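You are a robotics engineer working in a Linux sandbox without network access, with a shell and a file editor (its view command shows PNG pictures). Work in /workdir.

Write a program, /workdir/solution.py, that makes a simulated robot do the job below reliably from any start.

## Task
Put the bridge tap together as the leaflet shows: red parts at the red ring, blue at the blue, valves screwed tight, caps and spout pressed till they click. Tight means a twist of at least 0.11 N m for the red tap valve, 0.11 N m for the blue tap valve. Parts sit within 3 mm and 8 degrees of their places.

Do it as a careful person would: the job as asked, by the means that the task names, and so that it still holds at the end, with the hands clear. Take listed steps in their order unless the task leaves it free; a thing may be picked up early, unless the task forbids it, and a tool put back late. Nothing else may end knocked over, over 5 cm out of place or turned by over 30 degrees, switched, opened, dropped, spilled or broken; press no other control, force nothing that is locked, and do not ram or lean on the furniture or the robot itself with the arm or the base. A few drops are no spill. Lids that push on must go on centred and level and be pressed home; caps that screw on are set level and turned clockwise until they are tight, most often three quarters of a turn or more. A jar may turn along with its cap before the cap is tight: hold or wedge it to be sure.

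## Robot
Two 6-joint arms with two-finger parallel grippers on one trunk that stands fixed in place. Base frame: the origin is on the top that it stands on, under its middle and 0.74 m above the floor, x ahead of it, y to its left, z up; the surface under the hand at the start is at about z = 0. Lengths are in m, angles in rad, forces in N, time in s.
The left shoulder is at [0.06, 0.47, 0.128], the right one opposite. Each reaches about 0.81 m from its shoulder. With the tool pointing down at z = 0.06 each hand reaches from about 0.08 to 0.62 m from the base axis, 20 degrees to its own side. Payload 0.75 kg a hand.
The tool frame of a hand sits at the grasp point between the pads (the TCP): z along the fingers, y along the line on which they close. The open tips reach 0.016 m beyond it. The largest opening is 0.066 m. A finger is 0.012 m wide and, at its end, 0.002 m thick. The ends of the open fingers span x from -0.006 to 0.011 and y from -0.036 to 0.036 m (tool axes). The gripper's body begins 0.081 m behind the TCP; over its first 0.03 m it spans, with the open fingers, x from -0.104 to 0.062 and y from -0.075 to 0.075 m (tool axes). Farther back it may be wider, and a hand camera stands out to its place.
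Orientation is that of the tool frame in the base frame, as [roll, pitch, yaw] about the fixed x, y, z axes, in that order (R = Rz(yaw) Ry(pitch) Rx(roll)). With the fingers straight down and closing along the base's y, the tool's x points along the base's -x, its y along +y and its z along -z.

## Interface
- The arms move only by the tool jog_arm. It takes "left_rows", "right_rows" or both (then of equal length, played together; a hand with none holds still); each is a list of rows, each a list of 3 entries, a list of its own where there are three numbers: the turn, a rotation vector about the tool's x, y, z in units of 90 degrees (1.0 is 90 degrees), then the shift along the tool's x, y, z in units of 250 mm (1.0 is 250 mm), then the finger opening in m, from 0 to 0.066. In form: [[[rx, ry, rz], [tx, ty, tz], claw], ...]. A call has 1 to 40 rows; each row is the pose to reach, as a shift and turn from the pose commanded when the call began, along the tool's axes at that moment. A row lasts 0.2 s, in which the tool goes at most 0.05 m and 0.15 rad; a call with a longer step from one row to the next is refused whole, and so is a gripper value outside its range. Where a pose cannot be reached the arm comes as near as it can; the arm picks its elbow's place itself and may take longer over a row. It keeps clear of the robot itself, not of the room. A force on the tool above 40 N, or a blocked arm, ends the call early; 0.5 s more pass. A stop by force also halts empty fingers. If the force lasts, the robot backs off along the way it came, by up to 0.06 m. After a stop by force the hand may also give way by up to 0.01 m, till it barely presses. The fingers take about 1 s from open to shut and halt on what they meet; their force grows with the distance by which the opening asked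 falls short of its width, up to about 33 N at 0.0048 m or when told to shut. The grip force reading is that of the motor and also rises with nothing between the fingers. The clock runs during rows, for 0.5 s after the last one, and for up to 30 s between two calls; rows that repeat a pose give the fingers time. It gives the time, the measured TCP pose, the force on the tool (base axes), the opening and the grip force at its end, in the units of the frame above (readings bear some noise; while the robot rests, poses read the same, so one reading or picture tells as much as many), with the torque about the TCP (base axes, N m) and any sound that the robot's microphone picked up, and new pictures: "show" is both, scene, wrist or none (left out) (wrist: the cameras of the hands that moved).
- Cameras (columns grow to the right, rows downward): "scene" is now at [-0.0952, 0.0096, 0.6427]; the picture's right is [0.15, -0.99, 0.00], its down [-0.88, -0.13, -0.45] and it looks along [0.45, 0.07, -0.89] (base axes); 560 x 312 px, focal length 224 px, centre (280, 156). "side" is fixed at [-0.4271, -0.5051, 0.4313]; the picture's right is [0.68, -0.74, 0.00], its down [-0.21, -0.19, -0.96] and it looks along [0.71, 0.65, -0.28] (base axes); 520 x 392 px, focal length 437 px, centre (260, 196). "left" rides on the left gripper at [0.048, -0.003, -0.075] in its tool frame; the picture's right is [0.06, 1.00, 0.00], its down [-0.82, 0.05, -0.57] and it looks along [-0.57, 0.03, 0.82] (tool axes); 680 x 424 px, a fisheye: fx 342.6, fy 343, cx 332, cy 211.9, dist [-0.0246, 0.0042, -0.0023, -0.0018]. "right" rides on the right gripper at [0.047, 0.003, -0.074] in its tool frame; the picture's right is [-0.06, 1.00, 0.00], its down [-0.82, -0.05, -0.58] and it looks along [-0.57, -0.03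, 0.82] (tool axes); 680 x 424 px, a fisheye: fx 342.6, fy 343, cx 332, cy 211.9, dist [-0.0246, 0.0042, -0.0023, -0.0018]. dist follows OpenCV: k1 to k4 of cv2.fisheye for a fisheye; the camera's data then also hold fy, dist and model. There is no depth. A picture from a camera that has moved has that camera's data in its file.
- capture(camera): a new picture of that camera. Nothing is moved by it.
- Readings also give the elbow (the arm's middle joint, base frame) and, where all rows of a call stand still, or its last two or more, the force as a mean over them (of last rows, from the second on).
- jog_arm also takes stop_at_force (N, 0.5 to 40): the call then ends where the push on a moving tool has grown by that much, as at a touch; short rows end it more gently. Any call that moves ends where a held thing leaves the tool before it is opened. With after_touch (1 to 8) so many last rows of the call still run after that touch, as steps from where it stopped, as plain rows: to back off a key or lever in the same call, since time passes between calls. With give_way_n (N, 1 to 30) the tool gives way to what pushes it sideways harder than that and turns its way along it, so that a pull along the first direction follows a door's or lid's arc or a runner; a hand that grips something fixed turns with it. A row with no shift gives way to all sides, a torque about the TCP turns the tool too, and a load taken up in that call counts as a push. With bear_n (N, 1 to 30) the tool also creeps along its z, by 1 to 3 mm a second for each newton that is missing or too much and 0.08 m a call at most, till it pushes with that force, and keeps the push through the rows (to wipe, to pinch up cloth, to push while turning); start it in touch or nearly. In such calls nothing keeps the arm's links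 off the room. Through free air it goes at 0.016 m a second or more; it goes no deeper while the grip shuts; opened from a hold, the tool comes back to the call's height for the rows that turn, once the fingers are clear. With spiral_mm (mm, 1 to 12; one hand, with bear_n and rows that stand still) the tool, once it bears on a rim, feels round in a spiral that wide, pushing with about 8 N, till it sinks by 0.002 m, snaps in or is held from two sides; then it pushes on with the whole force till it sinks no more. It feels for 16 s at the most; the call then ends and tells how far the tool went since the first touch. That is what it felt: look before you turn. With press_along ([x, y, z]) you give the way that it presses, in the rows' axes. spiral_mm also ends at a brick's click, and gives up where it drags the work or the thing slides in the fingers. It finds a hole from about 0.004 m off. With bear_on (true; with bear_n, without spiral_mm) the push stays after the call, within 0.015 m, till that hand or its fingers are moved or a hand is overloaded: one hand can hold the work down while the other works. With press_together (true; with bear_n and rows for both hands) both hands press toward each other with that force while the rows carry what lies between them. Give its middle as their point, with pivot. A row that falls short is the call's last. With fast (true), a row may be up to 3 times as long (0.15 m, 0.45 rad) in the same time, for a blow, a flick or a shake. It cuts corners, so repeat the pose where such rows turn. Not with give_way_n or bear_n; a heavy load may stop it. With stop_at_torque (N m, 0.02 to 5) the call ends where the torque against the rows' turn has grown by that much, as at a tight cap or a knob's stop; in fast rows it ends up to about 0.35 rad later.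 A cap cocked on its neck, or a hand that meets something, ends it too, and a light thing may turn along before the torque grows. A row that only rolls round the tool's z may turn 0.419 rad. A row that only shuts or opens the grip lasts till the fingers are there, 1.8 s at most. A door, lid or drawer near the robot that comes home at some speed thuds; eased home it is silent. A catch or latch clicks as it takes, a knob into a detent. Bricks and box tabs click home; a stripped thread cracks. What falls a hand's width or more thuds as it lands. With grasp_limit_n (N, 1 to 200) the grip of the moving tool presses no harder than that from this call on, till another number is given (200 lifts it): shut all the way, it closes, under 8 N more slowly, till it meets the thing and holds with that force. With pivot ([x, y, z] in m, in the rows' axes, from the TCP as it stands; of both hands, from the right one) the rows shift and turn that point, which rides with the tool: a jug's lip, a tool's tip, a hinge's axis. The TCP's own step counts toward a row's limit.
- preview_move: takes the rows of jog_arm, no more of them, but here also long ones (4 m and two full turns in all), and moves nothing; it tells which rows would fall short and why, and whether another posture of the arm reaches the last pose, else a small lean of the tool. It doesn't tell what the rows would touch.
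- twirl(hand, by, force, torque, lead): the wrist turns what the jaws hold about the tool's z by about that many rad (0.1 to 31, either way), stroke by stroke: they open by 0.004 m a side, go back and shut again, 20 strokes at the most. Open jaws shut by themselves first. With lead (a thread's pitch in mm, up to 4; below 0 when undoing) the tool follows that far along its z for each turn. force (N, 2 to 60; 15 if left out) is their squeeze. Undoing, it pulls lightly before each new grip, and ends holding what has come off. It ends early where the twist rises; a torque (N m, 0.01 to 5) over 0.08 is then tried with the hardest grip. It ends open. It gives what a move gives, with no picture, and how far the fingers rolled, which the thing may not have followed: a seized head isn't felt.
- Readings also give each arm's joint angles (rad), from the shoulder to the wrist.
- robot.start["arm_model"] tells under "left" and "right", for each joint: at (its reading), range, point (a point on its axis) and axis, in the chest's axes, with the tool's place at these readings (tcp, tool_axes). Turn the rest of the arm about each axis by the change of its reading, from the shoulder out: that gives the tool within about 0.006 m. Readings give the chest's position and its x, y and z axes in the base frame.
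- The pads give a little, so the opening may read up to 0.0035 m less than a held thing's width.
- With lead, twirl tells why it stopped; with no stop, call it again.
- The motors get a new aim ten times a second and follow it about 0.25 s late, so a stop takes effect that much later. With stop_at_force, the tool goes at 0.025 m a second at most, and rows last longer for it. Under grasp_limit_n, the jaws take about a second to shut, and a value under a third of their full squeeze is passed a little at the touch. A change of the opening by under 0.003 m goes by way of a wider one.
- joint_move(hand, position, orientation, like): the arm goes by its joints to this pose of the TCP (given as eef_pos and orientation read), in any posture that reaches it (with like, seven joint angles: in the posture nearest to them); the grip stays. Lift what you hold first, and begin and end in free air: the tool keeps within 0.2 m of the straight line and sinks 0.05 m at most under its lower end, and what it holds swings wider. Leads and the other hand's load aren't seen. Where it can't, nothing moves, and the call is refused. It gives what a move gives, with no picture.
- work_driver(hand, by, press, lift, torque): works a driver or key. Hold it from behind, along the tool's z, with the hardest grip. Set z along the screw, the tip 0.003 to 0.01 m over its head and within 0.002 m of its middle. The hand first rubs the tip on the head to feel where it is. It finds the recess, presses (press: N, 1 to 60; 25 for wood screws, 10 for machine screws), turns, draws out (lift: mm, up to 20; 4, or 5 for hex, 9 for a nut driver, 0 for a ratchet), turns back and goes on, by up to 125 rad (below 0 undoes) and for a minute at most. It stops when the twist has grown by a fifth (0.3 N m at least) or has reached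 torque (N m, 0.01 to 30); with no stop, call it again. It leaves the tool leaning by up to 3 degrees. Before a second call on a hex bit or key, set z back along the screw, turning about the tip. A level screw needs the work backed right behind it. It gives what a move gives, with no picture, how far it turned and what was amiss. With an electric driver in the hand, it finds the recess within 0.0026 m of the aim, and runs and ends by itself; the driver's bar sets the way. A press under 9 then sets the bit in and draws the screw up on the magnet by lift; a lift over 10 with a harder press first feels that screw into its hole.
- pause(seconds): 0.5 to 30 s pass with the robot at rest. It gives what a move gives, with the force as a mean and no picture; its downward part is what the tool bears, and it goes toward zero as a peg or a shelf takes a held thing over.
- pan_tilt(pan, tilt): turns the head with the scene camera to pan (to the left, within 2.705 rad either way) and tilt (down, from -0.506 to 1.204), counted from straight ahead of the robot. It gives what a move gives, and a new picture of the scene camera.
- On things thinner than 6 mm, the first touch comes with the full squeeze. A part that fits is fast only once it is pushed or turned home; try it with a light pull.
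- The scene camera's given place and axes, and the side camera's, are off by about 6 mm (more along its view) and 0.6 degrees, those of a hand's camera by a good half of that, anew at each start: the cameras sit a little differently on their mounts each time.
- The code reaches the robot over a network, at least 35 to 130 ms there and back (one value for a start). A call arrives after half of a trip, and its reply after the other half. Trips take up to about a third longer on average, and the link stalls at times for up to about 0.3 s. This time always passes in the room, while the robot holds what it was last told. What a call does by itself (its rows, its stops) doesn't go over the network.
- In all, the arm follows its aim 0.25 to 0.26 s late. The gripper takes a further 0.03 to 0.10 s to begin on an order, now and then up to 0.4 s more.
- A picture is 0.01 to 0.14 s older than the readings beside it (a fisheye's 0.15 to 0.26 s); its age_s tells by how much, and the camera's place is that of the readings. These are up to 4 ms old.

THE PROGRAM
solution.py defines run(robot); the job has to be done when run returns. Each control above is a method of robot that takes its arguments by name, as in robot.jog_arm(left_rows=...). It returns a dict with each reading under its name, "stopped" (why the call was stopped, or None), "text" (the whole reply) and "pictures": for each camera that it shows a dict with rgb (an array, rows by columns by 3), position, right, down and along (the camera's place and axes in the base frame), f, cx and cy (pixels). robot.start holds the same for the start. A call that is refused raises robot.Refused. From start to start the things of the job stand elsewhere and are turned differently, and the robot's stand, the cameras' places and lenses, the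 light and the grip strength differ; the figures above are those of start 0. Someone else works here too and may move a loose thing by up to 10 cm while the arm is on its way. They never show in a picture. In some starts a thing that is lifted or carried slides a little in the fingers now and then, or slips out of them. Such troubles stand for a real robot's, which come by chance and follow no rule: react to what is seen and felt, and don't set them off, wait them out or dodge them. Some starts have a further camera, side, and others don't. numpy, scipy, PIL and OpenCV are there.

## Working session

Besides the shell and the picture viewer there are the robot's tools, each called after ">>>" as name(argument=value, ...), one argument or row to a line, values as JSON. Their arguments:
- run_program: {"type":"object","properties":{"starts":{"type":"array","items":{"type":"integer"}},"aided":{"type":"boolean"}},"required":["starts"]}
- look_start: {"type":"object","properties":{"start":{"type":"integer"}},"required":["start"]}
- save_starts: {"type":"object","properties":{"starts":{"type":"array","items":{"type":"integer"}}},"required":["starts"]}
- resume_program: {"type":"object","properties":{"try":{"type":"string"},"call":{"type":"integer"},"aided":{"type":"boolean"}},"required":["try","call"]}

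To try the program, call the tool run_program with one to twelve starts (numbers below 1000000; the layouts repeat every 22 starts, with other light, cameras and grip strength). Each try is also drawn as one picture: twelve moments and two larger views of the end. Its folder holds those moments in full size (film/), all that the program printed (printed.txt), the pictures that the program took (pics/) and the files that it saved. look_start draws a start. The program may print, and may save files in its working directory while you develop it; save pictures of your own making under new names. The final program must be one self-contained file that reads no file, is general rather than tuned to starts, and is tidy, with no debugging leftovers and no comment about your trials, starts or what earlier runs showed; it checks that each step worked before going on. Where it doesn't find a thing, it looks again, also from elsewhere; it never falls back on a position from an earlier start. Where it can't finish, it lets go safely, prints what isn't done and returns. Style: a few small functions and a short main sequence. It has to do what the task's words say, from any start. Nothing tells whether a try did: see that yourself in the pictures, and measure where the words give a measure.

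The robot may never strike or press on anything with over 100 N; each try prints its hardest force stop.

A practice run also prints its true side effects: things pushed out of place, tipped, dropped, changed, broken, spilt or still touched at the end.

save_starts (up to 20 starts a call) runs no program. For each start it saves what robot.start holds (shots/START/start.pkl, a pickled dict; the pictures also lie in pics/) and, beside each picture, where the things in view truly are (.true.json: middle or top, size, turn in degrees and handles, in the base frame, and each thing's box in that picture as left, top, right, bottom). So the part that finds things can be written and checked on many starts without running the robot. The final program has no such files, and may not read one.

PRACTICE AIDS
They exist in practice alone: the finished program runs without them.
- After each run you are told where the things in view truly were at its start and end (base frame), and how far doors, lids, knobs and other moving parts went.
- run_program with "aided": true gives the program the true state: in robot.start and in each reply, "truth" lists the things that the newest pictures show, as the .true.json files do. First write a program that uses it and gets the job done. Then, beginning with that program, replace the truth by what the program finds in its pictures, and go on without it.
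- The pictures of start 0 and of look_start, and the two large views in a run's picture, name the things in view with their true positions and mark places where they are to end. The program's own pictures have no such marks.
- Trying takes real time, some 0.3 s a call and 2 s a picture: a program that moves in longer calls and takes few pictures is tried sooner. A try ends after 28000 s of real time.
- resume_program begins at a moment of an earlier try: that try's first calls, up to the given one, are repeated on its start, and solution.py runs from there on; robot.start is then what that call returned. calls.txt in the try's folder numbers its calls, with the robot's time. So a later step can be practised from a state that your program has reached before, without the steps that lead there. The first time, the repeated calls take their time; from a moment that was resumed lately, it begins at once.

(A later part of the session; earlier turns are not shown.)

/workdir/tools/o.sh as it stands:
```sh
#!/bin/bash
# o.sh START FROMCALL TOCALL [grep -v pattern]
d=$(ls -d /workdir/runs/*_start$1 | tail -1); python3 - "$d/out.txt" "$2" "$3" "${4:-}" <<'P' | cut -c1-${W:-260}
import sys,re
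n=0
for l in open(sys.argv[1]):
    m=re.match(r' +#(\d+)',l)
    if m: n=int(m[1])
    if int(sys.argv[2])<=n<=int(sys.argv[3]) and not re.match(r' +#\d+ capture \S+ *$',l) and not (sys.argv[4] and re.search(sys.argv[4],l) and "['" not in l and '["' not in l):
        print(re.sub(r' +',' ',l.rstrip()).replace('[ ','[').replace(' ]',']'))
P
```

```bash
cd /workdir; cat src/70_work*
```

```text
# ---------------------------------------------------------------- taking and moving parts

def rests(bench, shape, turns):
    """Poses in which a shape, turned in one of some ways, can be left on a free level spot."""
    turns = frame(-apply(turns, [shape.middle])[:, 0]) @ turns
    turns = raised(turns, -apply(turns, shape.cloud)[..., 2].min(1))
    poses = products(frame(lattice((0.1, -0.35, 0.005), (0.45, 0.5, 0.005), 0.035)), turns)
    gaps = bench.obstacles(-1).query(apply(poses, shape.cloud[::11]), distance_upper_bound=0.03)[0].min(1)
    return poses[np.argsort(np.random.default_rng(0).random(len(poses)) * MM - np.minimum(gaps, 0.03))[:150]]


def lying(kind):
    """The ways to leave a part: upright, or on its side, from where it may drop onto its foot."""
    return products(about("z", circle(12)), about("y", DEG * np.array([-90, 90] if kind is SPOUTS else [0, 80, 90])))


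def grasp_costs(bench, part, poses, floor=0.0):
    """For each arm, each of some poses of a part and each grasp, how hard it is to take or leave the part so."""
    kind = part.kind
    own = [cramp(KDTree(kind.shape.cloud), backed(kind.grasps, way), hand_cloud(kind.opening), -1) for way in (0, 0.025, 0.05)]
    bench.parts.remove(part)
    costs = [bench.costs(arm, kind, poses[:, None] @ kind.grasps, floor) for arm in bench.arms]
    bench.parts.append(part)
    return costs + np.max(own, 0)


def seat_costs(bench, kind):
    """The spout may go in pointing elsewhere, at the cost of turning it afterwards, which needs room."""
    if kind is not SPOUTS:
        return np.zeros(len(kind.seats))
    angles = bearing(kind.seats[:, :, 0])
    sweep = apply(bench.body @ SOCKET @ about("z", np.outer(angles, np.linspace(0.1, 1, 10))), SPOUT.tubes[-1].grid[-2])
    return (angles != 0) * (6 + abs(angles) + 30 * (bench.obstacles().query(sweep)[0].min((1, 2)) < 0.008))


def plan(bench, part, place):
    """The cost, arm and grasp of the best way to bring a part to a place; and a pose to leave it in first, or None."""
    kind = part.kind
    take = grasp_costs(bench, part, part.pose[None], part.cloud[:, 2].min())
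    seats = bench.body @ place @ kind.seats
    put = grasp_costs(bench, part, seats) + seat_costs(bench, kind)[:, None]
    tipped = products(raised(seats, kind.lift), kind.grasps, about("y", [-0.11, 0.11]))  # a part may tip so far in the grip
    put += 12 * np.isinf([arm.effort(tipped) for arm in bench.arms]).reshape(*put.shape, 2).any(-1)
    put = put.min(1, keepdims=True)
    put += (kind.tilts / (0.35 if kind is HEADS else 0.6)) ** 2 + bench.variety(put.shape)
    total, stops, detour = take + put, [None], 25 if kind is SPOUTS else 10
    if total.min() > detour + 6:
        stops += list(rests(bench, kind.shape, lying(kind)))
        between = grasp_costs(bench, part, np.array(stops[1:]), 0.005)
        onward = (between + put).min((0, 2), keepdims=True).clip(0, 30) + 3 * lean(np.array(stops[1:]))[:, None]
        total = np.concatenate([total, detour + take + between + onward / 2], 1)
    arm, stop, grasp = np.unravel_index(total.argmin(), total.shape)
    return total.min(), part, bench.arms[arm], kind.grasps[grasp], stops[stop]


def take_hold(bench, arm, part, grasp):
    """Takes a last look at a part and grips it. Gives the tool's goal."""
    kind = part.kind
    arm.claw = kind.opening
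    bench.travel(arm, backed(part.pose @ grasp, 0.05))
    fit = Fit([arm.look()], kind.shape, part.pose, (3, 3, 1.5, 0.5, 0.5, 2), frame(part.middle))
    grip = fit.pose @ grasp
    arm.shunned.append(grip)
    if fit.quality < 0.28:
        raise Trouble(f"the {kind.name} is no longer where it was")
    arm.line(backed(grip, 0.025))
    arm.correct()
    arm.line(grip, 0.012)
    if arm.bears(9):
        grip = raised(grip, min(arm.lag[2], 0.004))
        arm.line(grip)
    elif length(arm.lag) > 0.0025:
        arm.correct()
        arm.line(grip)
    if length(arm.lag) > 0.007 or abs(arm.grip(0) - kind.width) > 0.0045:
        raise Trouble(f"the fingers did not close well on the {kind.name}")
    arm.shunned.pop()
    arm.load = dataclasses.replace(part, pose=inverse(arm.pose) @ fit.pose, felt=True)
    arm.load.pose[1, 3] -= apply(arm.load.pose, origin(grasp))[1]
    return grip


def take(bench, arm, part, grasp):
    """Makes a part the arm's load. Gives the tool's goal."""
    try:
        grip = take_hold(bench, arm, part, grasp)
    except Trouble:
        bench.distrust(part)
        raise
    bench.parts.remove(part)
    return grip


def pick(bench, arm, part, grasp):
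    arm.line(raised(take(bench, arm, part, grasp), part.kind.lift), 0.007)
    if part.kind is not SPOUTS:
        arm.look_at_load((2, 0.7, 1.5, 1, 2.5, 2))


def let_go(arm):
    """Opens the fingers a little and draws the hand back. Gives the part that was held, where it was left."""
    part, arm.load = arm.load and dataclasses.replace(arm.load, pose=arm.pose @ arm.load.pose), None
    arm.grip(min(arm.reading("grip_width") + 0.016, OPEN))
    arm.goal, arm.trim = arm.joints, np.zeros(3)
    with contextlib.suppress(Trouble):
        arm.line(backed(arm.pose, 0.05), 0.012)
    return part


def lower(arm, goal, end, force, step=0.003):
    """Goes down in steps to a height over a goal, or till the load bears with some force or clicks.

    Gives how far off the goal the load has landed.
    """
    landing = arm.miss(goal)
    for height in np.r_[np.arange(origin(arm.forward(arm.goal) - goal)[2] - step, end + MM, -step), end]:
        arm.line(raised(goal, height), 0.003)
        landing = arm.miss(goal) if arm.miss(goal)[2] < landing[2] - MM else landing
        if arm.load.fast or arm.bears(force):
            break
    return np.r_[landing[:2], arm.miss(goal)[2]]


def set_down(bench, arm, rest):
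    """Leaves the load on the bench and notes how it has come to lie."""
    goal = rest @ inverse(arm.load.pose)
    bench.travel(arm, raised(goal, 0.03))
    arm.line(raised(goal, 0.011), 0.006)
    lower(arm, goal, -0.015, 7)
    inspect(bench, examine(bench, np.minimum(let_go(arm).middle, (1, 1, 0.04))))


# ---------------------------------------------------------------- putting parts on

AT_SOCKET = raised(SOCKET, 0.015), 0.15, 1.0


def see_body(bench, view, spot):
    """The body's pose as a view of a spot on it has it."""
    fit = Fit([view], bench.tap, bench.body, (4, 4, 1, 0.5, 0.5, 1), bench.body @ spot)
    if fit.quality < 0.22:
        bench.body_seen = False
        raise Trouble("the tap's body is no longer where it was")
    return fit.pose


def views_of_tap(bench, arm, stances):
    """Views of spots on the tap, each from a distance and slant, with the cameras' poses in the body's frame."""
    views = []
    for spot, *stance in stances:
        views.append(bench.look_at(arm, origin(bench.body @ spot), views, *stance))
    bench.doubt[18:, 18:] += np.diag([0.002, 0.002, 0.015]) ** 2  # the work on the body shifts it a little
    bench.body_seen = False
    for view, (spot, *_) in zip(views, stances):
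        seen = best_fit([view], bench.tap, bench.body, (3, 3, 2, 0.7, 0.7, 1.5), bench.body @ spot)
        if seen.quality > 0.33:
            bench.learn(arm, seen)
            bench.body_seen = True
        view.pose, view.play = inverse(seen.pose) @ view.pose, 0.25
    if not bench.body_seen:
        raise Trouble("the tap's body is no longer where it was")
    return views


def sight(bench, arm, seat):
    """Brings the load near its seat, so that the hand's camera sees both. Gives the tool's pose that would seat it."""
    kind, goal = arm.load.kind, bench.body @ seat @ inverse(arm.load.pose)
    top = raised(seat, kind.lift - 0.016)
    shifts = np.outer(np.arange(-0.04, 0.12, 0.008), unit(np.cross(UP, goal[:3, 1])))
    poses = products(frame(shifts), raised(goal, kind.lift + np.array([0, 0.02, 0.04])))
    costs = arm.effort(poses) + cramp(bench.obstacles(), poses, arm.cloud, 0) + length(origin(poses - goal)) / 0.04
    bench.travel(arm, poses[np.argmin(costs + abs(origin(inverse(poses) @ bench.body @ top)[:, 0] - 0.034) / 0.008)])
    goal = see_body(bench, arm.look_at_load((1, 0.5, 1, 0.7, 1.5, 1)), top) @ seat @ inverse(arm.load.pose)
    if arm.miss(goal)[2] < kind.lift - 0.01:
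        arm.line(raised(arm.pose, kind.lift - arm.miss(goal)[2]))
    arm.line(raised(goal, max(arm.miss(goal)[2], kind.lift) - 0.002))
    arm.correct(0.5)
    return goal


def watch(bench, arm):
    """The other hand's camera measures where the held spout is. Gives its pose in the body's frame."""
    views = views_of_tap(bench, bench.other(arm), [AT_SOCKET] * 2)
    tool = inverse(bench.body) @ arm.pose
    guess, *swung = tool @ about("y", np.array([0, -0.25, 0.25, -0.5, 0.5])) @ arm.load.pose
    fit = best_fit(views, SPOUT, guess, (4, 3, 4, 2, 3, 2), tool, swung)
    if fit.quality < SEEN:
        raise Trouble("the spout does not sit right in the fingers")
    arm.load.pose = inverse(tool) @ fit.pose
    return fit.pose


def sight_spout(bench, arm, seat):
    """The spout hides its socket from the hand that holds it, so it is brought down under the other hand's eye."""
    goal = bench.body @ seat @ inverse(arm.load.pose)
    if length(origin(arm.pose - goal)) > SPOUTS.lift:
        bench.travel(arm, raised(goal, SPOUTS.lift))
    for _ in range(4):
        miss = difference(watch(bench, arm), raised(seat, SPOUTS.entry + 0.012))
        goal = bench.body @ seat @ inverse(arm.load.pose)
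        if length(miss[:3]) < 0.008 and length(miss[3:]) < 3 * DEG:
            break
        arm.line(raised(goal, max(miss[2], 0) + SPOUTS.entry + 0.015), 0.008)
        arm.line(raised(goal, SPOUTS.entry + 0.012), 0.008)
    return goal


def best_seat(bench, arm, place):
    kind = arm.load.kind
    goals = bench.body @ place @ kind.seats @ inverse(arm.load.pose)
    costs = bench.costs(arm, kind, goals) + seat_costs(bench, kind) + 0.3 * length(difference(goals, arm.pose))
    if costs.min() > 30:
        raise Trouble(f"the {kind.name} can't be put on as it is held")
    return place @ kind.seats[costs.argmin()]


def press(arm, goal, askew):
    """Presses the load home, unless a click would lock it askew. Gives the height over the goal at which it stays."""
    end, force = (-0.006, 10) if not arm.load.kind.clicks else (0.004, 7) if askew else (-0.025, 22)
    return lower(arm, goal, end, force, 0.004)[2]


def catch(misses):
    """The chance that a part goes in when it lands so far beside its seat."""
    return np.exp(-(length(misses[..., :2]) / 0.0018) ** 4)


def thread_on(bench, arm, seat):
    """Lowers the load onto its seat. Where it meets a rim it is lifted and tried where the way in is then most likely."""
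    kind = arm.load.kind
    offsets = bench.random.normal(size=(600, 3)) * (0.0025, 0.0025, 0)
    chances, drift, rim = np.ones(len(offsets)), 0, -np.inf if kind.clicks else 0.012
    for attempt in range(14):
        offset = offsets[np.argmax(catch(offsets - offsets[:, None]) @ chances)] * (attempt > 0) - drift
        goal = frame(offset) @ (sight_spout if kind is SPOUTS else sight)(bench, arm, seat)
        for gap in (0.011, 0.007):
            arm.line(raised(goal, kind.entry + gap), 0.006)
            arm.correct(0.6)
        landing = offset + lower(arm, goal, kind.entry - 0.015, 8)
        chances = chances ** 0.97 * (1 - 0.85 * catch(offsets - landing))
        drift, rim = (drift + landing - offset) * (0.5, 0.5, 0), max(rim, min(landing[2], 0.007))
        if landing[2] < kind.entry - 0.005 and not arm.load.fast and (kind is not SPOUTS or is_in(watch(bench, arm), seat, kind)):
            bench.park()
            height = press(arm, goal, kind is SPOUTS and abs(difference(arm.pose @ arm.load.pose, bench.body)[5]) > 3 * DEG)
            if kind is SPOUTS or height < rim - 0.004:
                return
        if arm.load.fast:
            return
        arm.line(raised(goal, kind.entry + 0.014), 0.008)
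    raise Trouble(f"the {kind.name} does not go on")


def bring(bench, kind, colour, place):
    """Puts a part on its place on the body, by way of new grips where one won't do."""
    for _ in range(5):
        cost, part, arm, grasp, rest = min((plan(bench, part, place) for part in find(bench, kind, colour, place)), key=lambda way: way[0])
        if cost > 70:
            bench.distrust(part)
            raise Trouble(f"no hand can take the {kind.name} as it lies")
        pick(bench, arm, part, grasp)
        if rest is None:
            thread_on(bench, arm, best_seat(bench, arm, place))
            bench.parts.append(let_go(arm))
            return bench.parts[-1]
        set_down(bench, arm, rest)
    raise Trouble(f"the {kind.name} can't be got into a good grip")


# ---------------------------------------------------------------- making parts fast

STROKE, TIGHT = 2 * np.pi / 3, 0.11


def reach_hexagon(bench, hexagon):
    """Brings open fingers down around a valve, so that they have room for a stroke. Gives the arm."""
    starts = pointing(origin(bench.body @ hexagon), circle(24))
    strokes = starts[:, None] @ about("z", np.linspace(0, STROKE + 0.3, 9))
    costs = np.array([bench.costs(arm, VALVES, strokes).max(1) for arm in bench.arms])
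    if not np.isfinite(costs.min()):
        raise Trouble("no hand reaches the valve from above")
    arm, start = bench.arms[costs.min(1).argmin()], starts[costs.min(0).argmin()]
    arm.claw = VALVES.opening
    bench.travel(arm, raised(start, 0.05))
    start[:3, 3] = origin(see_body(bench, arm.look(), hexagon) @ hexagon)
    arm.line(raised(start, 0.02))
    arm.correct()
    arm.line(start, 0.01)
    return arm


def turn(arm, angle, pace, torque):
    """Turns the hand clockwise. Tells whether it met that torque on the way."""
    arm.follow(arm.goal + np.outer(np.linspace(0, angle, int(angle / pace) + 1)[1:], np.eye(6)[5]), stop_at_torque=torque)
    return "torque" in (arm.reply["stopped"] or "")


def centre_of_turn(poses):
    """Where the middle lines of the pads cross at two poses. Turning about any other point would drag the tap along."""
    return np.linalg.solve(poses[:, :2, 1], dot(poses[:, :2, 1], poses[:, :2, 3]))


def screw_tight(bench, valve, place):
    """Turns a valve by its hexagon, a third of a turn at a time, till it twice takes well over the twist that is asked."""
    for height in (0.027, 0.023, 0.022):
        arm = reach_hexagon(bench, raised(place, height))
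        start = arm.forward(arm.goal)
        for _ in range(13):
            if abs(arm.grip(0) - VALVES.width) > 0.0025:
                break
            before = arm.pose
            valve.fast = turn(arm, STROKE, 0.13, 1.4 * TIGHT) and turn(arm, 0.3, 0.03, 1.8 * TIGHT)
            if not arm.sure:
                break
            start[:2, 3] = centre_of_turn(np.array([before, arm.pose]))
            arm.grip(VALVES.opening)
            arm.follow(arm.paced([arm.goal, arm.solve(start)]))
        let_go(arm)
        if valve.fast:
            return


def adjust(bench, part, seat):
    """Grips a part on its place, rights it, turns it toward its seat as far as one grip allows, and there presses it home."""
    kind, shares = part.kind, np.linspace(0, 1, 9)
    angle = difference(bench.body @ seat, part.pose)[5]
    costs = np.maximum.accumulate(grasp_costs(bench, part, part.pose @ about("z", shares * angle)), 1)
    costs += ((shares < 1) * (28 - 20 * shares))[:, None] + (kind.tilts / 0.6) ** 2
    index, stop, grasp = np.unravel_index(costs.argmin(), costs.shape)
    if costs.min() > 50:
        raise Trouble(f"no hand can take the {kind.name} where it sits")
    arm, grasp, turns = bench.arms[index], kind.grasps[grasp], about("z", eased(abs(angle) / 0.06) * shares[stop] * angle)
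    way = upright(take(bench, arm, part, grasp) @ inverse(grasp)) @ turns @ grasp
    free = raised(way, 0.01 * (kind is SPOUTS))  # clear of its catch
    arm.line(free[0], 0.004)
    if arm.follow(arm.solve(free), stop_at_torque=0.3):
        press(arm, raised(way[-1], origin(bench.body @ seat - part.pose)[2]), shares[stop] < 1)
    bench.parts.append(dataclasses.replace(let_go(arm), pose=upright(part.pose) @ turns[-1]))
    return bench.parts[-1]


def measure(bench, part, seats):
    """Looks from two sides at a part on the tap. Gives the nearest of some seats and how far the part is off it."""
    arm, shape = min(bench.arms, key=lambda arm: length(origin(arm.pose) - part.middle)), part.kind.shape
    guess = seats[0] @ about("z", bearing((inverse(bench.body @ seats[0]) @ part.pose)[:, 0]))
    stances = [(guess @ frame(shape.middle), 0.09 + shape.size / 2, 0.5)] * 2
    if shape is SPOUT:
        stances = [AT_SOCKET, (guess @ ARCH[20], 0.09, 0.3), AT_SOCKET]
    fit = best_fit(views_of_tap(bench, arm, stances), shape, guess, (0.7, 0.7, 2.5, 1.5, 1.5, 5))
    if fit.quality < 0.25 or origin(fit.pose - guess)[2] < -0.006:
        bench.distrust(part)
        raise Trouble(f"the {part.kind.name} is not seen on the tap")
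    part.pose, misses = bench.body @ fit.pose, difference(fit.pose, seats)
    return seats[length(misses).argmin()], misses[length(misses).argmin()]


def install(bench, kind, colour, place):
    """Brings a part to its place, makes it fast, and checks that it sits right."""
    seats = raised(place, -0.006 * (kind is VALVES)) @ kind.seats[:1 if kind is SPOUTS else None]
    bench.mount((kind, colour))
    part = find(bench, kind, colour, place)[0]
    for attempt in range(7):
        if attempt == 4 and kind is not VALVES or not is_in(part.pose, bench.body @ seats[0], kind):
            part = bring(bench, kind, colour, place)
        if kind is VALVES:
            screw_tight(bench, part, place)
        seat, miss = measure(bench, part, seats)
        aligned = kind not in (HEADS, SPOUTS) or abs(miss[5]) < 4.5 * DEG
        if aligned and miss[2] < 0.004 and (part.felt if kind in (SHROUDS, HEADS) else part.fast):
            part.pose = bench.body @ seat @ about("z", miss[5])
            return bench.mount((kind, colour), part)
        if kind is not VALVES and is_in(part.pose, bench.body @ seat, kind):
            part = adjust(bench, part, seat if kind in (HEADS, SPOUTS) else seat @ about("z", miss[5]))
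    bench.distrust(part)
    raise Trouble(f"the {kind.name} does not sit right on the tap")


# ---------------------------------------------------------------- the job

def unload(bench, arm):
    """Leaves the load in a seat that it has got into, or else on the bench."""
    load, kind, pose = arm.load, arm.load.kind, arm.pose @ arm.load.pose
    seat = min((bench.body @ place @ kind.seats[0] for *_, place in STEPS), key=lambda seat: length(origin(seat - pose)))
    if arm.shut:  # it is lost, and may have dropped into the seat
        load.pose, load.felt = inverse(arm.pose) @ raised(pose, origin(seat - pose)[2]), False
    if is_in(arm.pose @ load.pose, seat, kind):
        bench.parts.append(let_go(arm))
    elif arm.shut:
        let_go(arm)
    else:
        poses = rests(bench, kind.shape, np.r_[lying(kind), pointing((0, 0, 0), circle(6), (0, 0.4)) @ load.pose])
        costs = bench.costs(arm, kind, poses @ inverse(load.pose), 0.005)
        unsteady = 1 - (abs(poses[:, 2, 0]) if kind is SPOUTS else poses[:, 2, 2])
        set_down(bench, arm, poses[np.argmin(costs + 10 * np.sqrt(abs(unsteady)))])


def recover(bench):
    """Frees the hands."""
    for arm in bench.arms:
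        if arm.load:
            unload(bench, arm)
        elif arm.claw < OPEN and not np.allclose(arm.goal, PARKED):
            let_go(arm)


def persist(bench, step, *details):
    """Does a step; after trouble it frees the hands, looks the bench over and tries again. Tells whether it worked."""
    for bench.failures in range(8):
        try:
            if bench.failures:
                recover(bench)
                survey(bench)
            step(bench, *details)
            return True
        except Exception as trouble:  # whatever went wrong, the hands must still be freed
            print(f"Trouble: {trouble}.")
    return False


STEPS = [(kind, colour, post) for kind in KINDS[:4] for colour, post in POSTS.items()] + [(SPOUTS, "middle", SOCKET)]
STEPS += [step for step in STEPS if step[0] is HEADS]  # a touch can turn a head, so both are checked again


def run(robot):
    bench = Bench(robot)
    get_ready(bench)
    left = list(itertools.dropwhile(lambda step: persist(bench, install, *step), STEPS))
    persist(bench, recover)
    persist(bench, Bench.park)
    print("Not done: " + ", ".join({f"{colour} {kind.name}": 0 for kind, colour, _ in left}) if left else "The tap is together.")
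```

```bash
cd /workdir; cat src/40_arm.py src/50_bench.py
```

```text
# ---------------------------------------------------------------- the arms

UPPER_ARM, FOREARM, HAND, CRANK = 0.30585, 0.3, 0.1997, 0.19595
SHOULDERS = {"left": np.array([0.06, 0.47, 0.128]), "right": np.array([0.06, -0.47, 0.128])}
LOWEST, HIGHEST = np.array([(-2.9, 2.9), (-1.7, 1.17), (0.55, 3.0), (-2.1, 2.1), (0.2, 2.1), (-2.95, 2.95)]).T
PARKED = np.array([0, -0.31, 1.65, 0, 1.8, 0])
OPEN = 0.066


def eased(rows):
    """Shares of a way that takes so many rows at full pace, with a slow start and end."""
    steps = np.r_[0.3, np.ones(int(rows)), 0.5, 0.2, 0.05]
    return np.cumsum(steps) / steps.sum()


class Arm:
    """One arm. Its poses and joints are true ones: the readings with the joints' offsets and the shoulder's shift added."""

    def __init__(self, robot, name, errors):
        self.robot, self.name, self.reply = robot, name, robot.start
        self.shoulder = SHOULDERS[name]
        self.offsets, self.shift, self.slack, self.trim = errors[:6], errors[6:], np.zeros(3), np.zeros(3)
        self.aim, self.sure, self.goal, self.claw = self.read_pose, False, self.joints, OPEN
        self.given_mount = self.mount = inverse(self.read_pose) @ camera_pose(robot.start["pictures"][name])
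        self.load, self.shunned = None, []

    def forward(self, joints):
        waist, lift, bend, twist, pitch, roll = np.moveaxis(joints, -1, 0)
        return (frame(self.shoulder + self.shift) @ about("z", waist) @ about("y", lift + CRANK) @ frame(UPPER_ARM * UP)
                @ about("y", bend - CRANK) @ frame(FOREARM * UP)
                @ about("z", twist) @ about("y", pitch) @ about("z", roll) @ frame(HAND * UP))

    def solve(self, pose):
        """The joints for a pose; where it is too far, those of the stretched arm."""
        wrist = origin(pose) - HAND * pose[..., :3, 2] - self.shoulder - self.shift
        bend = np.arccos(np.clip((length(wrist) ** 2 - UPPER_ARM ** 2 - FOREARM ** 2) / (2 * UPPER_ARM * FOREARM), -1, 1))
        lift = (np.arctan2(length(wrist[..., :2]), wrist[..., 2])
                - np.arctan2(FOREARM * np.sin(bend), UPPER_ARM + FOREARM * np.cos(bend)))
        hand = about("y", -lift - bend) @ about("z", -bearing(wrist)) @ pose
        return np.stack([bearing(wrist), lift - CRANK, bend + CRANK, bearing(hand[..., 2]), lean(hand),
                         np.arctan2(hand[..., 2, 1], -hand[..., 2, 0])], -1)

    def effort(self, poses):
        """How awkward poses are for this arm: endless beyond its joints' ranges, high where it is stretched or has failed."""
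        joints = self.solve(poses)
        _, _, bend, twist, _, roll = np.moveaxis(joints, -1, 0)
        effort = (np.maximum(1.5 - bend, 0) / 0.4) ** 2 + 0.5 * twist ** 2 + 0.05 * roll ** 2
        effort += sum(12 * np.exp(-length(difference(poses, pose) / np.repeat([0.03, 0.4], 3)) ** 2) for pose in self.shunned)
        play = np.minimum(joints - LOWEST, HIGHEST - joints).min(-1)
        return np.where(play > 0, effort + 8 * np.maximum(1 - play / 0.18, 0) ** 2, np.inf)

    def reading(self, what):
        return self.reply[f"{self.name}_{what}"]

    @property
    def read_pose(self):
        return frame(self.reading("eef_pos"), Rotation.from_euler("xyz", self.reading("orientation")).as_rotvec())

    @property
    def joints(self):
        return self.solve(frame(self.shift) @ self.read_pose) + self.offsets

    @property
    def pose(self):
        return self.forward(self.joints)

    @property
    def lag(self):
        return self.miss(self.forward(self.goal))

    def miss(self, goal):
        """How far the tool, or else the foot of its load, is off where a pose of the tool would have it."""
        return origin((self.pose - goal) @ (self.load.pose if self.load else np.eye(4)))

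    def bears(self, force):
        """Whether something under the hand holds it back with more than that force."""
        return self.lag[2] > 0.002 and self.reading("force")[2] > force

    @property
    def cloud(self):
        return hand_cloud(self.claw) if self.load is None else np.r_[hand_cloud(self.load.kind.width), self.load.cloud[::5]]

    @property
    def bulk(self):
        """Points around the hand, its load and the forearm, as far as the other arm has to keep off."""
        waist, lift = self.joints[:2]
        elbow = self.shoulder + apply(about("z", waist) @ about("y", lift + CRANK), UPPER_ARM * UP)
        forearm = polyline([origin(backed(self.pose, HAND)), elbow], 0.02)
        shell = unit(lattice((-1, -1, -1), (1, 1, 1), 1))[:, None]
        return np.concatenate([*(apply(self.pose, self.cloud[::2]) + 0.025 * shell), *(forearm + 0.065 * shell)])

    def aim_for(self, joints):
        """What to ask for, so that weight and friction leave the arm there; slack is the way each big joint last turned."""
        out = UPPER_ARM * np.sin(joints[1] + CRANK) + FOREARM * np.sin(joints[1] + joints[2])
        sag = 1e-3 * (np.array([0, 43 * out, 8]) - self.slack * (1.2, 31 * out, 7))
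        return frame(self.trim - self.shift) @ self.forward(joints - self.offsets - np.r_[sag, 0, 0, 0])

    def follow(self, path, **options):
        """Goes through joint values. Tells whether nothing stopped it."""
        aims = [self.aim]
        for joints in path:
            self.slack = np.clip(self.slack + (joints - self.goal)[:3] / 0.002, -1, 1)
            self.goal = joints
            step = difference(self.aim_for(joints), aims[-1])
            count = int(max(length(step[:3]) / 0.047, length(step[3:]) / 0.145)) + 1
            aims.extend(nudged(aims[-1], np.outer(np.arange(1, count + 1) / count, step)))
        for first in range(0, len(aims) - 1, 40):
            rows = [[(step[3:] / (np.pi / 2)).tolist(), (step[:3] / 0.25).tolist(), float(self.claw)]
                    for step in difference(np.array(aims[first + 1:first + 41]), aims[first])]
            self.reply = self.robot.jog_arm(**{f"{self.name}_rows": rows}, **options)
            if self.load and (sounds := re.findall("snap|click|pop", self.reply["text"])):
                self.load.fast = sounds[-1] != "pop"
            if self.reply["stopped"] or "out of reach" in self.reply["text"]:
                self.aim, self.sure, self.goal, self.trim = self.read_pose, False, self.joints, np.zeros(3)
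                return False
        self.aim = aims[-1]
        return True

    def line(self, pose, pace=0.02):
        """Goes straight to a pose, at most pace a row."""
        start = self.forward(self.goal)
        step = difference(pose, start)
        shares = eased(max(length(step[:3]) / pace, length(step[3:]) / 0.1))
        arrived = self.follow(self.solve(nudged(start, np.outer(shares, step))))
        self.check_load()
        if not arrived:
            raise Trouble(f"the {self.name} hand was held up")

    def levelled(self, path):
        """A path of joint values with the wrist turned, as far as it goes, so that the load is not tipped on the way."""
        poses = self.forward(path)
        ups = poses[:, 2, :3]
        wanted = unit(np.linspace(ups[0], ups[-1], len(ups)))
        turns = unit(np.cross(wanted, ups)) * np.arctan2(length(np.cross(wanted, ups)), dot(wanted, ups))[:, None]
        joints = self.solve(backed(backed(poses, HAND) @ frame(turn=turns), -HAND))
        return np.clip(path + wrapped(joints - path), np.minimum(path, LOWEST), np.maximum(path, HIGHEST))

    def paced(self, corners):
        """Joint values along legs between some, a row apart."""
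        path = polyline(corners, 0.05)
        if self.load and self.load.kind is SPOUTS:
            path = self.levelled(path)
        steps = difference(self.forward(path[1:]), self.forward(path[:-1]))
        rows = np.r_[0, np.cumsum(np.maximum(length(steps[:, :3]) / (0.025 if self.load else 0.04), length(steps[:, 3:]) / 0.13))]
        return np.transpose([np.interp(eased(rows[-1]) * rows[-1], rows, joint) for joint in path.T])

    def correct(self, share=0.7):
        """In free air: from the next move on, makes up for what the tool has come to rest beside its goal."""
        self.trim = self.trim - np.multiply(share, self.lag)

    def reset(self):
        """In free air: gives the robot an aim that is known, if it takes one there."""
        self.goal, self.slack, self.trim = self.joints, np.zeros(3), np.zeros(3)
        aim = self.aim_for(self.goal)
        with contextlib.suppress(self.robot.Refused):
            self.reply = self.robot.joint_move(hand=self.name, position=origin(aim).tolist(), like=list(self.reading("joint angles")),
                                               orientation=Rotation.from_matrix(aim[:3, :3]).as_euler("xyz").tolist())
            self.aim, self.sure = aim, True

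    def grip(self, opening):
        self.claw = opening
        self.follow([self.goal])
        return self.reading("grip_width")

    @property
    def shut(self):
        return self.reading("grip_width") < 0.004

    def check_load(self):
        if self.load and self.shut:
            raise Trouble(f"the {self.load.kind.name} has left the fingers")

    def look(self):
        """A new view of the hand's camera, without the fingers."""
        picture = self.robot.capture(camera=self.name)["pictures"][self.name]
        readings = self.solve(frame(self.shift) @ camera_pose(picture) @ inverse(self.given_mount))
        tool = self.forward(readings + self.offsets)
        view = View(picture, tool @ self.mount)
        view.readings, view.tool = readings, tool
        for side in (1, -1):
            corners = view.pixels(apply(tool, (FINGER_COVER + (0, self.reading("grip_width") / 2, 0)) * (1, side, 1)))
            view.hide(cv2.fillPoly(np.zeros(view.free.shape, np.uint8), [corners.astype(np.int32)], 1))
        return view

    def look_at_load(self, spread):
        """Measures how the load sits in the fingers. Gives the view, without the load."""
        view, shape = self.look(), self.load.kind.shape
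        guess, *slid = raised(view.tool @ self.load.pose, -np.arange(0, shape.size / 2 + MM, 0.01))
        fit = best_fit([view], shape, guess, spread, view.tool @ frame(0.01 * UP), slid)
        if fit.quality < SEEN:
            raise Trouble(f"the {self.load.kind.name} does not sit right in the fingers")
        self.load.pose = inverse(view.tool) @ fit.pose
        view.hide(view.painted(shape, fit.pose))
        return view

    def find_mount(self):
        """Measures where the camera sits on the hand by the outline of the open fingers."""
        view = View(self.robot.capture(camera=self.name)["pictures"][self.name], self.given_mount)
        fit = Fit([view], Fingers(self.reading("grip_width")), np.eye(4), (3, 3, 4, 0.3, 0.3, 0.3))
        self.mount = inverse(fit.pose) @ self.given_mount


# ---------------------------------------------------------------- the bench

ARM_BASE = MM * apply(about("z", circle(120)), polyline([(117, 0, 0), (117, 0, 82), (65, 0, 82), (65, 0, 145)], 8)).reshape(-1, 3)
MAST = MM * np.r_[lattice((-30, -30, 0), (30, 30, 650), 12), lattice((-45, -45, 0), (45, 45, 60), 12)]
ROBOT = np.concatenate([MAST] + [ARM_BASE + shoulder * (1, 1, 0) for shoulder in SHOULDERS.values()])


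def on_table(x, y, yaw):
    return frame([x, y, 0], yaw * UP)


def cramp(obstacles, poses, cloud, floor):
    """For each pose, a cost that grows as a hand comes near to the obstacles or the floor, and leaps where it would touch."""
    points = apply(poses, cloud)
    gaps = np.minimum(obstacles.query(points, distance_upper_bound=0.035)[0], points[..., 2] - floor + 0.007)
    room = (gaps - 0.003 - 0.06 * length(cloud[:, ::2] - (0.003, 0.016))).min(-1)
    return 4 * np.maximum(1 - room / 0.009, 0) ** 2 + 20 * (room < 0)


class Bench:
    """The robot and what is known of the table. A Kalman filter holds the arms' errors and the body's place."""

    def __init__(self, robot):
        self.robot = robot
        self.state = np.zeros(21)
        self.doubt = np.diag(np.r_[[0.015, 0.02, 0.02, 0.05, 0.05, 0.05, 0.004, 0.002, 0.005] * 2, 0, 0, 0] ** 2)
        self.arms = [Arm(robot, "left", self.state[:9]), Arm(robot, "right", self.state[9:18])]
        self.tap, self.mounted, self.parts, self.fixtures = BODY, {}, [], {}
        self.walls, self.body_seen = np.zeros((0, 3)), False
        self.random, self.failures = np.random.default_rng(0), 0

    @property
    def body(self):
        return on_table(*self.state[18:])

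    def guess_body(self, pose):
        self.state[18:] = *origin(pose)[:2], bearing(pose[:, 0])
        self.doubt[18:], self.doubt[:, 18:] = 0, 0
        self.doubt[18:, 18:] = np.diag([0.01, 0.01, 0.04]) ** 2

    def learn(self, arm, fit):
        """Takes in a sighting of the body."""
        view, first = fit.views[0], 9 * self.arms.index(arm)
        seen = inverse(view.tool) @ fit.pose

        def mismatch(state):
            tool = frame(state[first + 6:first + 9] - arm.shift) @ arm.forward(view.readings + state[first:first + 6])
            return difference(tool @ seen, on_table(*state[18:]))

        noise = fit.doubt + np.diag(np.repeat([0.7 * MM, 0.25 * DEG], 3) ** 2)
        state = self.state
        for _ in range(3):
            effect = np.transpose([mismatch(state + step) - mismatch(state) for step in 1e-5 * np.eye(21)]) / 1e-5
            gain = self.doubt @ effect.T @ np.linalg.inv(effect @ self.doubt @ effect.T + noise)
            state = self.state - gain @ (mismatch(state) + effect @ (self.state - state))
        self.state[:] = state
        self.doubt -= gain @ effect @ self.doubt

    def mount(self, step, part=None):
        """Makes a part that is on the body a piece of the tap; the one that was so for this step counts as loose again."""
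        if earlier := self.mounted.pop(step, None):
            self.parts.append(dataclasses.replace(earlier, pose=self.body @ earlier.pose))
        if part:
            self.parts.remove(part)
            self.mounted[step] = dataclasses.replace(part, pose=inverse(self.body) @ part.pose)
        tubes = [tube.moved(piece.pose) for piece in self.mounted.values() for tube in piece.kind.shape.tubes]
        self.tap = Shape(BODY.tubes + tubes, BODY.boxes)

    def distrust(self, part):
        """A part was not met as it should be. It is forgotten, unless it had been felt there: then it gets another chance."""
        if not part.felt:
            self.parts.remove(part)
        part.felt = False

    def variety(self, shape):
        """Random costs that grow with the failures, so that a choice which has failed is not made over and over."""
        return 2 * min(self.failures, 3) * self.random.random(shape)

    def other(self, arm):
        return self.arms[arm is self.arms[0]]

    def nearest_arm(self, place):
        return min(self.arms, key=lambda arm: length(place - arm.shoulder))

    def obstacles(self, above=0.016, arms=()):
        clouds = [apply(pose, shape.cloud) for shape, pose in {**self.fixtures, self.tap: self.body}.items()]
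        points = np.concatenate(clouds + [part.cloud for part in self.parts] + [self.walls, ROBOT] + [arm.bulk for arm in arms])
        return KDTree(points[points[:, 2] > above])

    def costs(self, arm, kind, poses, floor=0.0):
        """How hard it is for an arm to take or leave a part with its tool at these poses."""
        distinct, index = np.unique(poses.round(6).reshape(-1, 4, 4) + 0, axis=0, return_inverse=True)
        stations = [distinct, raised(distinct, kind.lift), backed(distinct, 0.05)]
        costs = np.mean([arm.effort(station) for station in stations], 0)
        hand, obstacles = hand_cloud(kind.opening), self.obstacles(max(floor + 0.004, 0.016))
        costs[apply(distinct, hand[::7])[..., 2].min(-1) < floor - 0.005] = np.inf
        able = np.isfinite(costs)
        costs[able] += np.max([cramp(obstacles, station[able], hand, floor) for station in stations], 0)
        return costs[index].reshape(poses.shape[:-2])

    def route(self, arm, joints):
        """The shortest of some ways over the things that keeps well clear of them."""
        def exits(end):
            back = arm.solve(backed(arm.forward(end), 0.06))
            return [[end]] + [[end, start, start - np.eye(6)[1] * rise] for start in (end, back) for rise in (0.07, 0.15, 0.3, 0.6)]

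        paths = sorted((arm.paced(out + back[::-1]) for out in exits(arm.goal) for back in exits(joints)), key=len)
        obstacles, cloud, costs = self.obstacles(arms=[self.other(arm)]), arm.cloud, []
        for path in paths:
            poses = arm.forward(polyline(path, 0.03))
            near_end = np.min([length(difference(poses, end) * np.repeat([1, 0.1], 3)) for end in poses[[0, -1]]], 0)
            sunk = raised(poses, -np.minimum(near_end / 4, 0.012))
            costs.append((cramp(obstacles, sunk, cloud, 0.01) * np.minimum(near_end / 0.02, 1)).max() + 0.05 * len(path))
            if min(costs) <= 0.05 * len(path):
                break
        return paths[np.argmin(costs)]

    def go(self, arm, joints):
        for _ in range(3):
            if not arm.sure:
                arm.reset()
            arm.trim = np.zeros(3)
            arrived = arm.follow(self.route(arm, joints))
            arm.check_load()
            if arrived and arm.sure:
                return
        arm.shunned.append(arm.forward(joints))
        raise Trouble(f"the {arm.name} hand does not get where it should")

    def park(self, but=None):
        for arm in self.arms:
            if arm is not but and not arm.load and not np.allclose(arm.goal, PARKED):
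                self.go(arm, PARKED)

    def travel(self, arm, pose):
        self.park(but=arm)
        self.go(arm, arm.solve(pose))

    def look_at(self, arm, place, earlier=(), distance=0.12, slant=0.5):
        """A view of a place by an empty hand, from another side than the earlier views."""
        self.park(but=arm)
        poses = products(pointing(place, circle(20), np.arange(-1, 5) / 4), backed(frame([0.02, 0, 0]), distance + np.arange(4) * 0.035))
        rays, obstacles = origin(poses @ arm.mount) - place, self.obstacles(arms=[self.other(arm)])
        costs = arm.effort(poses) + 2 * cramp(obstacles, raised(poses, -0.01), np.r_[hand_cloud(OPEN), hand_cloud(0.02)], 0.09)
        costs += length(rays) / 0.03 + ((np.arccos(unit(rays)[:, 2]) - slant) / 0.25) ** 2
        costs += 8 * (obstacles.query(place + np.multiply.outer(np.linspace(0.3, 1, 20), rays))[0].min(0) < 0.018)
        costs += self.variety(len(poses))
        for view in earlier:
            costs += 25 * np.maximum(1 - length(unit(rays) - unit(origin(view.pose) - place)) / 0.85, 0) ** 2
        if not np.isfinite(costs.min()):
            raise Trouble("a place is out of the hands' sight")
        arm.claw = OPEN
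        self.travel(arm, poses[costs.argmin()])
        return arm.look()

    def look_twice(self, arm, place, *stance):
        first = self.look_at(arm, place, (), *stance)
        return [first, self.look_at(arm, place, [first], *stance)]
```

```bash
cd /workdir/tools; W=190 ./o.sh 152 325 392 | head -130
```

```text
 fit views_of_tap tap L44 q0.51 [229.5 -34. 0.8] lean 0.2@49 yaw 174.5 chg [-1.6 0.2 1.] [0.2 0. -0.2]
 fit views_of_tap tap L44 q0.51 [229.5 -34.1 0.6] lean 0.2@3 yaw 174.5 chg [-2. 0.4 0.9] [0.2 -0.1 -0.2]
 fit views_of_tap tap L45 q0.52 [229.8 -33.4 -0.] lean 0.1@12 yaw 174.4 chg [-0.2 -0.8 0.1] [0.1 -0. -0.1]
 fit views_of_tap tap L45 q0.54 [229.5 -33.8 -0.5] lean 0.2@-6 yaw 174.3 chg [-0.4 -0.7 -0.2] [0.2 -0.2 -0.3]
 fit measure HEAD L44 L45 q0.39 [74.8 0.4 114.] lean 0.3@45 yaw -43.3 chg [-0.4 0.2 1.8] [-0.3 0. 2.3] TRUE d[0.4 0.1 2.] yaw -94.0 tilt 0 z 0.112
 fit measure HEAD L44 L45 q0.40 [74.7 0.5 114.] lean 0.8@-2 yaw -43.2 chg [-0.6 0.1 1.8] [-0.6 0.6 2.4] TRUE d[0.4 0.1 2.] yaw -94.0 tilt 0 z 0.112
== install red cross head @325
 PLAN cost 38.3 left False cpu 5
== take_hold left cross head [86.2 329.3 2.7] lean 0.0@-169 yaw 77.5 grasp z23 az90 tilt20
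 ROUTE gap 3.3 at 65/66, ends inf 3.3
 #326 t817 l 12 [102.5 326.2 77.] lag [-2.1 1. 4.6] F [3.3 -5.2 1.3] Tz -0.01 w42.7
 fit take_hold HEAD L46 q0.42 [86.5 332.1 2.2] lean 0.2@55 yaw 73.1 chg [0.4 2.9 -0.5] [-0.2 0.1 -4.4] TRUE d[-0.5 1.2 2.2] yaw 119.0 tilt 0 z 0.0
 #328 t819 l 5 [95.8 332. 50.9] lag [-0.7 2.7 2.5] F [3. -3.9 2.3] Tz -0.06 w42.7
 #329 t820 l 6 [92.8 330.9 37.7] lag [4.6 -0.8 12.8] F [3.5 -1.5 5.3] Tz -0.18 w42.7 ["left hand out of reach, approached as far as the arm can: row 3 (row 3: the arm would meet the robot's 
PRINT Trouble: the left hand was held up.
== recover
 #330 t822 l 1 [93.1 325.4 38.5] lag [0.2 -5.5 0.7] F [0.5 -9.5 -0.1] Tz -0.33 w56.6
 #331 t824 l 8 [109.2 320. 85.8] lag [-0.1 -1.4 0.2] F [-0.7 -0.9 -6.5] Tz 0.13 w58.6
== survey
 #332 t824 joint l 0 [109.2 319.9 85.9] lag [0. -0.1 0.1] F [0.9 -1.6 -1.7] Tz -0.05 w58.6
 #333 t832 l 30 [318.4 467.4 304.3] lag [1.5 -0.8 1.2] F [-3.8 -0.3 -6.4] Tz 0.01 w58.6
 #334 pan_tilt S3
== examine
 #335 t846 l 14 [48.1 316.3 132.9] lag [0.5 0.8 1.6] F [-1.6 -6.5 2.2] Tz 0.06 w65.5
 #337 t855 l 33 [141.6 314.9 131.5] lag [0.7 -0.6 0.1] F [-4.5 3.9 -2.7] Tz -0.03 w65.5
 RECOG L47 L48 grey h12 cross head [88.8 330.9 1.8] lean 0.0@-162 yaw 74.3 q0.40 TRUE d[1.8 -0.1 1.8] yaw 119.0 tilt 0 z 0.0 |HEAD 0 q0.40 e238 |HEAD 0 q0.41 e232 |HEAD 9 q0.38 e165 |HEAD 9 
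== examine
 #339 t870 l 40 [151.9 404.9 210.2] lag [0.4 -1. 0.2] F [1.4 0.7 -6.8] Tz -0.04 w65.5
 #340 t871 l 2 [152.2 406.1 211.2] lag [0.7 0.2 1.2] F [0.6 -1.9 -4.2] Tz 0.0 w65.5
 #342 t878 l 28 [152.9 502.4 234.4] lag [1.4 1.5 1.3] F [-1.8 -3. -5.9] Tz 0.12 w65.5
== install red cross head @343
 PLAN cost 42.7 left False cpu 6
== take_hold left cross head [88.8 330.9 1.8] lean 0.0@-162 yaw 74.3 grasp z23 az-90 tilt20
 ROUTE gap 0.4 at 188/193, ends inf 0.7
 #344 t895 l 19 [56.3 338.7 112.4] lag [-14.4 2.7 40.9] F [-1.1 0.5 4.2] Tz 0.1 w42.7 ["left hand out of reach, approached as far as the arm can: row 16 (row 16: the arm would meet the robot
 #345 t896 joint l 0 [56.6 338.5 112.2] lag [0.3 -0.2 -0.2] F [-2.1 -1.5 -2.] Tz -0.01 w42.7
 ROUTE gap 0.5 at 10/12, ends 5.2 0.7
 #346 t898 l 5 [56.4 337.9 112.3] lag [-14.3 1.9 40.7] F [-3.3 -3.3 2.6] Tz 0.08 w42.7 ["left hand out of reach, approached as far as the arm can: row 1 (row 1: the arm would meet the robot'
 #347 t899 joint l 0 [56.4 337.9 112.3] lag [0. 0. 0.] F [0.5 -1.2 -3.6] Tz -0.03 w42.7
 ROUTE gap 0.5 at 10/12, ends 5.2 0.7
 #348 t902 l 5 [56.6 337.4 112.2] lag [-14.1 1.4 40.7] F [-1.7 -0.3 2.4] Tz 0.09 w42.7 ["left hand out of reach, approached as far as the arm can: row 1 (row 1: the arm would meet the robot'
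PRINT Trouble: the left hand does not get where it should.
== recover
 #349 t903 l 1 [57.2 336.8 111.9] lag [0.6 -0.6 -0.3] F [-2.5 -2.6 2.3] Tz 0.08 w58.6
 #350 t905 l 8 [40.6 340. 159.8] lag [-0.9 -1.8 0.7] F [1.9 1. -5.2] Tz -0.11 w58.6
== survey
 #351 t906 joint l 0 [40.6 339.9 159.9] lag [-0. -0.1 0.1] F [-0.5 0.8 -1.3] Tz 0.02 w58.6
 #352 t909 l 13 [319. 469. 303.6] lag [2. 0.8 0.5] F [-4.4 -0.2 -5.1] Tz 0.05 w58.6
 #353 pan_tilt S4
== examine
 #354 t924 l 13 [62.5 292.5 130.5] lag [-2.8 1.5 -0.8] F [-0.1 -7.5 1.8] Tz 0.03 w65.5
 #356 t933 l 36 [142.5 331.2 132.] lag [-0.7 0.5 0.7] F [4.4 -4.7 2.8] Tz -0.1 w65.5
 RECOG L51 L52 grey h14 cross head [88.5 333.3 0.7] lean 0.0@-95 yaw -16.6 q0.45 TRUE d[1.5 2.3 0.7] yaw 119.0 tilt 0 z 0.0 |HEAD 5 q0.42 e259 |HEAD 0 q0.46 e257 |HEAD 0 q0.45 e255 |HEAD 178
== install red cross head @357
 PLAN cost 47.0 left False cpu 5
== take_hold left cross head [88.5 333.3 0.7] lean 0.0@-95 yaw -16.6 grasp z23 az-90 tilt20
 ROUTE gap 0.4 at 69/75, ends inf 0.6
 #358 t951 l 16 [98.4 363.1 105.6] lag [4.5 11.8 35.2] F [-2.6 3.4 4.5] Tz -0.1 w42.7 ["left hand out of reach, approached as far as the arm can: row 13 (row 13: the arm would meet the robot
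 #359 t952 joint l 0 [98.8 363.2 105.6] lag [0.5 0.1 -0.] F [1.7 -3.1 -0.9] Tz 0.1 w42.7
 ROUTE gap 0.5 at 4/10, ends 1.3 0.6
 #360 t956 l 4 [96.9 360.1 98.7] lag [3. 8.8 28.3] F [-2.2 4.1 8.3] Tz -0.16 w42.7 ["left hand out of reach, approached as far as the arm can: row 2 (row 2: the arm would meet the robot's bo
 #361 t956 joint l 0 [97.3 360.2 98.6] lag [0.4 0.1 -0.] F [1.1 -3. -1.2] Tz 0.12 w42.7
 ROUTE gap 0.5 at 5/8, ends 1.6 0.6
 #362 t960 l 4 [97.7 357.9 96.] lag [3.8 6.6 25.6] F [-2.4 4.2 6.9] Tz -0.11 w42.7 ["left hand out of reach, approached as far as the arm can: row 1 (row 1: the arm would meet the robot's bo
PRINT Trouble: the left hand does not get where it should.
== recover
 #363 t962 l 1 [102.4 356.7 96.3] lag [4.7 -1.3 0.3] F [8.9 -5.3 5.6] Tz -0.11 w57.1
 #364 t964 l 8 [106. 374. 142.3] lag [0.6 0. -0.8] F [0.6 -2.9 -5.5] Tz 0.14 w58.6
== survey
 #365 t965 joint l 0 [106.2 374.2 142.8] lag [0.2 0.2 0.5] F [2.5 0. 1.] Tz 0.0 w58.6
 #366 t970 l 20 [314.6 468.1 304.9] lag [-2.3 -0. 1.8] F [8.7 -1.1 6.5] Tz 0.0 w58.6
 #367 pan_tilt S5
== examine
 #368 t986 l 13 [66.3 292.5 134.1] lag [1. 1.5 2.8] F [0.3 -6.6 3.2] Tz 0.01 w65.5
 #370 t995 l 38 [140.5 316.3 131.8] lag [-0.4 0.8 0.5] F [3.5 -4.2 -1.3] Tz 0.05 w65.5
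 RECOG L53 L54 grey h12 cross head [88. 332.6 1.2] lean 0.0@84 yaw 72.5 q0.45 TRUE d[1. 1.6 1.2] yaw 119.0 tilt 0 z 0.0 |HEAD 0 q0.44 e322 |HEAD 0 q0.45 e299 |HEAD 6 q0.43 e221 |HEAD 9 q0.43
== install red cross head @371
 PLAN cost 43.9 left False cpu 4
== take_hold left cross head [88. 332.6 1.2] lean 0.0@84 yaw 72.5 grasp z23 az90 tilt20
 ROUTE gap 2.4 at 15/16, ends inf 2.4
 #372 t1007 l 6 [107.1 326.9 72.3] lag [1.1 -0.1 1.4] F [1.3 -0.7 3.] Tz -0.14 w42.7
 fit take_hold HEAD L55 q0.41 [85.1 332. 1.4] lean 0.2@-20 yaw 72.0 chg [-2.9 -0.6 0.2] [0.1 0.2 -0.5] TRUE d[-1.9 1. 1.4] yaw 119.0 tilt 0 z 0.0
 #374 t1009 l 5 [96. 328.4 47.3] lag [0.9 -0.4 -0.2] F [2.5 -0.5 4.5] Tz -0.17 w42.7
 #375 t1010 l 6 [90. 330.2 30.8] lag [3.2 -1.2 6.7] F [2.8 -2.6 5.2] Tz -0.2 w42.5 ["left hand out of reach, approached as far as the arm can: row 4 (row 4: the arm would meet the robot's bo
PRINT Trouble: the left hand was held up.
== recover
 #376 t1011 l 1 [91.1 325.2 31.1] lag [1.1 -5.1 0.3] F [3.4 -9.3 -2.] Tz -0.33 w56.9
 #377 t1013 l 8 [107.2 320.4 77.9] lag [0.2 -0.6 -0.4] F [-0.7 -1.2 -7.3] Tz 0.04 w58.3
== survey
 #378 t1014 joint l 0 [107.5 320.4 77.9] lag [0.3 -0. 0.] F [-0.8 2.7 -2.7] Tz 0.06 w58.3
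 #379 t1022 l 32 [317.7 467.4 302.4] lag [0.7 -0.7 -0.8] F [-7.3 -0.5 -7.2] Tz 0.0 w58.3
 #380 pan_tilt S6
== examine
 #381 t1035 l 14 [53.7 303.4 131.7] lag [-0.8 1.8 0.3] F [-1.5 -7.2 1.9] Tz 0.0 w66.0
 #383 t1043 l 33 [142.9 330.4 132.4] lag [-0.4 -0.1 1.1] F [2.8 -3.9 1.4] Tz 0.02 w66.0
 RECOG L56 L57 grey h14 cross head [89.2 332.4 1.2] lean 0.0@112 yaw 74.0 q0.38 TRUE d[2.2 1.4 1.2] yaw 119.0 tilt 0 z 0.0 |HEAD 1 q0.39 e163 |HEAD 1 q0.39 e161 |HEAD 10 q0.36 e140 |HEAD 177
== install red cross head @384
 PLAN cost 45.5 left False cpu 4
== take_hold left cross head [89.2 332.4 1.2] lean 0.0@112 yaw 74.0 grasp z23 az0 tilt20
 #385 t1059 l 39 [82.8 314.5 71.4] lag [-1.2 0.2 0.6] F [-0.8 0.5 4.1] Tz 0.03 w43.0
 fit take_hold HEAD L58 q0.43 [86. 331.9 0.8] lean 0.0@-95 yaw 73.9 chg [-3.2 -0.5 -0.3] [0. 0. -0.1] TRUE d[-1. 0.9 0.8] yaw 119.0 tilt 0 z 0.0
 #387 t1061 l 5 [82.2 322.3 48.7] lag [-0.9 0.3 1.7] F [0. -1.2 4.6] Tz 0.04 w43.0
 #388 t1063 l 6 [86.2 329.3 22.9] lag [0.7 -1. -0.7] F [-1.9 -1. 5.6] Tz 0.15 w43.0
 #389 t1064 l 1 [86.5 329.5 22.8] lag [1. -0.8 -0.8] F [-0.9 -0.6 4.8] Tz 0.07 w25.4
 #390 t1067 l 10 [87.1 327.1 65.3] lag [1.7 -3.3 -0.3] F [1.2 -0.3 -7.] Tz -0.05 w25.2
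 fit look_at_load HEAD L59 q0.34 [88.5 327.6 44.1] lean 2.9@-115 yaw 74.6 chg [0.9 -0.2 -1.7] [-0.2 -3.4 -0.5] TRUE d[-0.7 1.1 2.1] yaw 120.0 tilt 0 z 0.042
 fit look_at_load HEAD L59 q0.35 [88.1 326.4 45.1] lean 2.9@-110 yaw 74.6 chg [1.7 -0.2 -3.] [-0.4 -3.3 -0.5] TRUE d[-1.1 -0. 3.1] yaw 120.0 tilt 0 z 0.042
 fit look_at_load HEAD L59 q0.31 [88.6 329.2 42.3] lean 1.9@-113 yaw 74.5 chg [-3.1 -0. -8.9] [-0.4 -2.4 -0.4] TRUE d[-0.6 2.9 0.3] yaw 120.0 tilt 0 z 0.042
 fit look_at_load HEAD L59 q0.28 [89.6 333. 38.7] lean 1.5@-43 yaw 75.4 chg [-9.2 -0.9 -13.5] [-2.2 -1.2 -0.7] TRUE d[0.8 6.8 -3.3] yaw 120.0 tilt 0 z 0.042
== thread_on
== sight
 ROUTE gap 4.4 at 0/126, ends 4.4 19.9
 #392 t1076 l 25 [320.2 -60.4 173.3] lag [0.9 -1.7 -1.6] F [3. -6.5 4.6] Tz -0.01 w25.0
```

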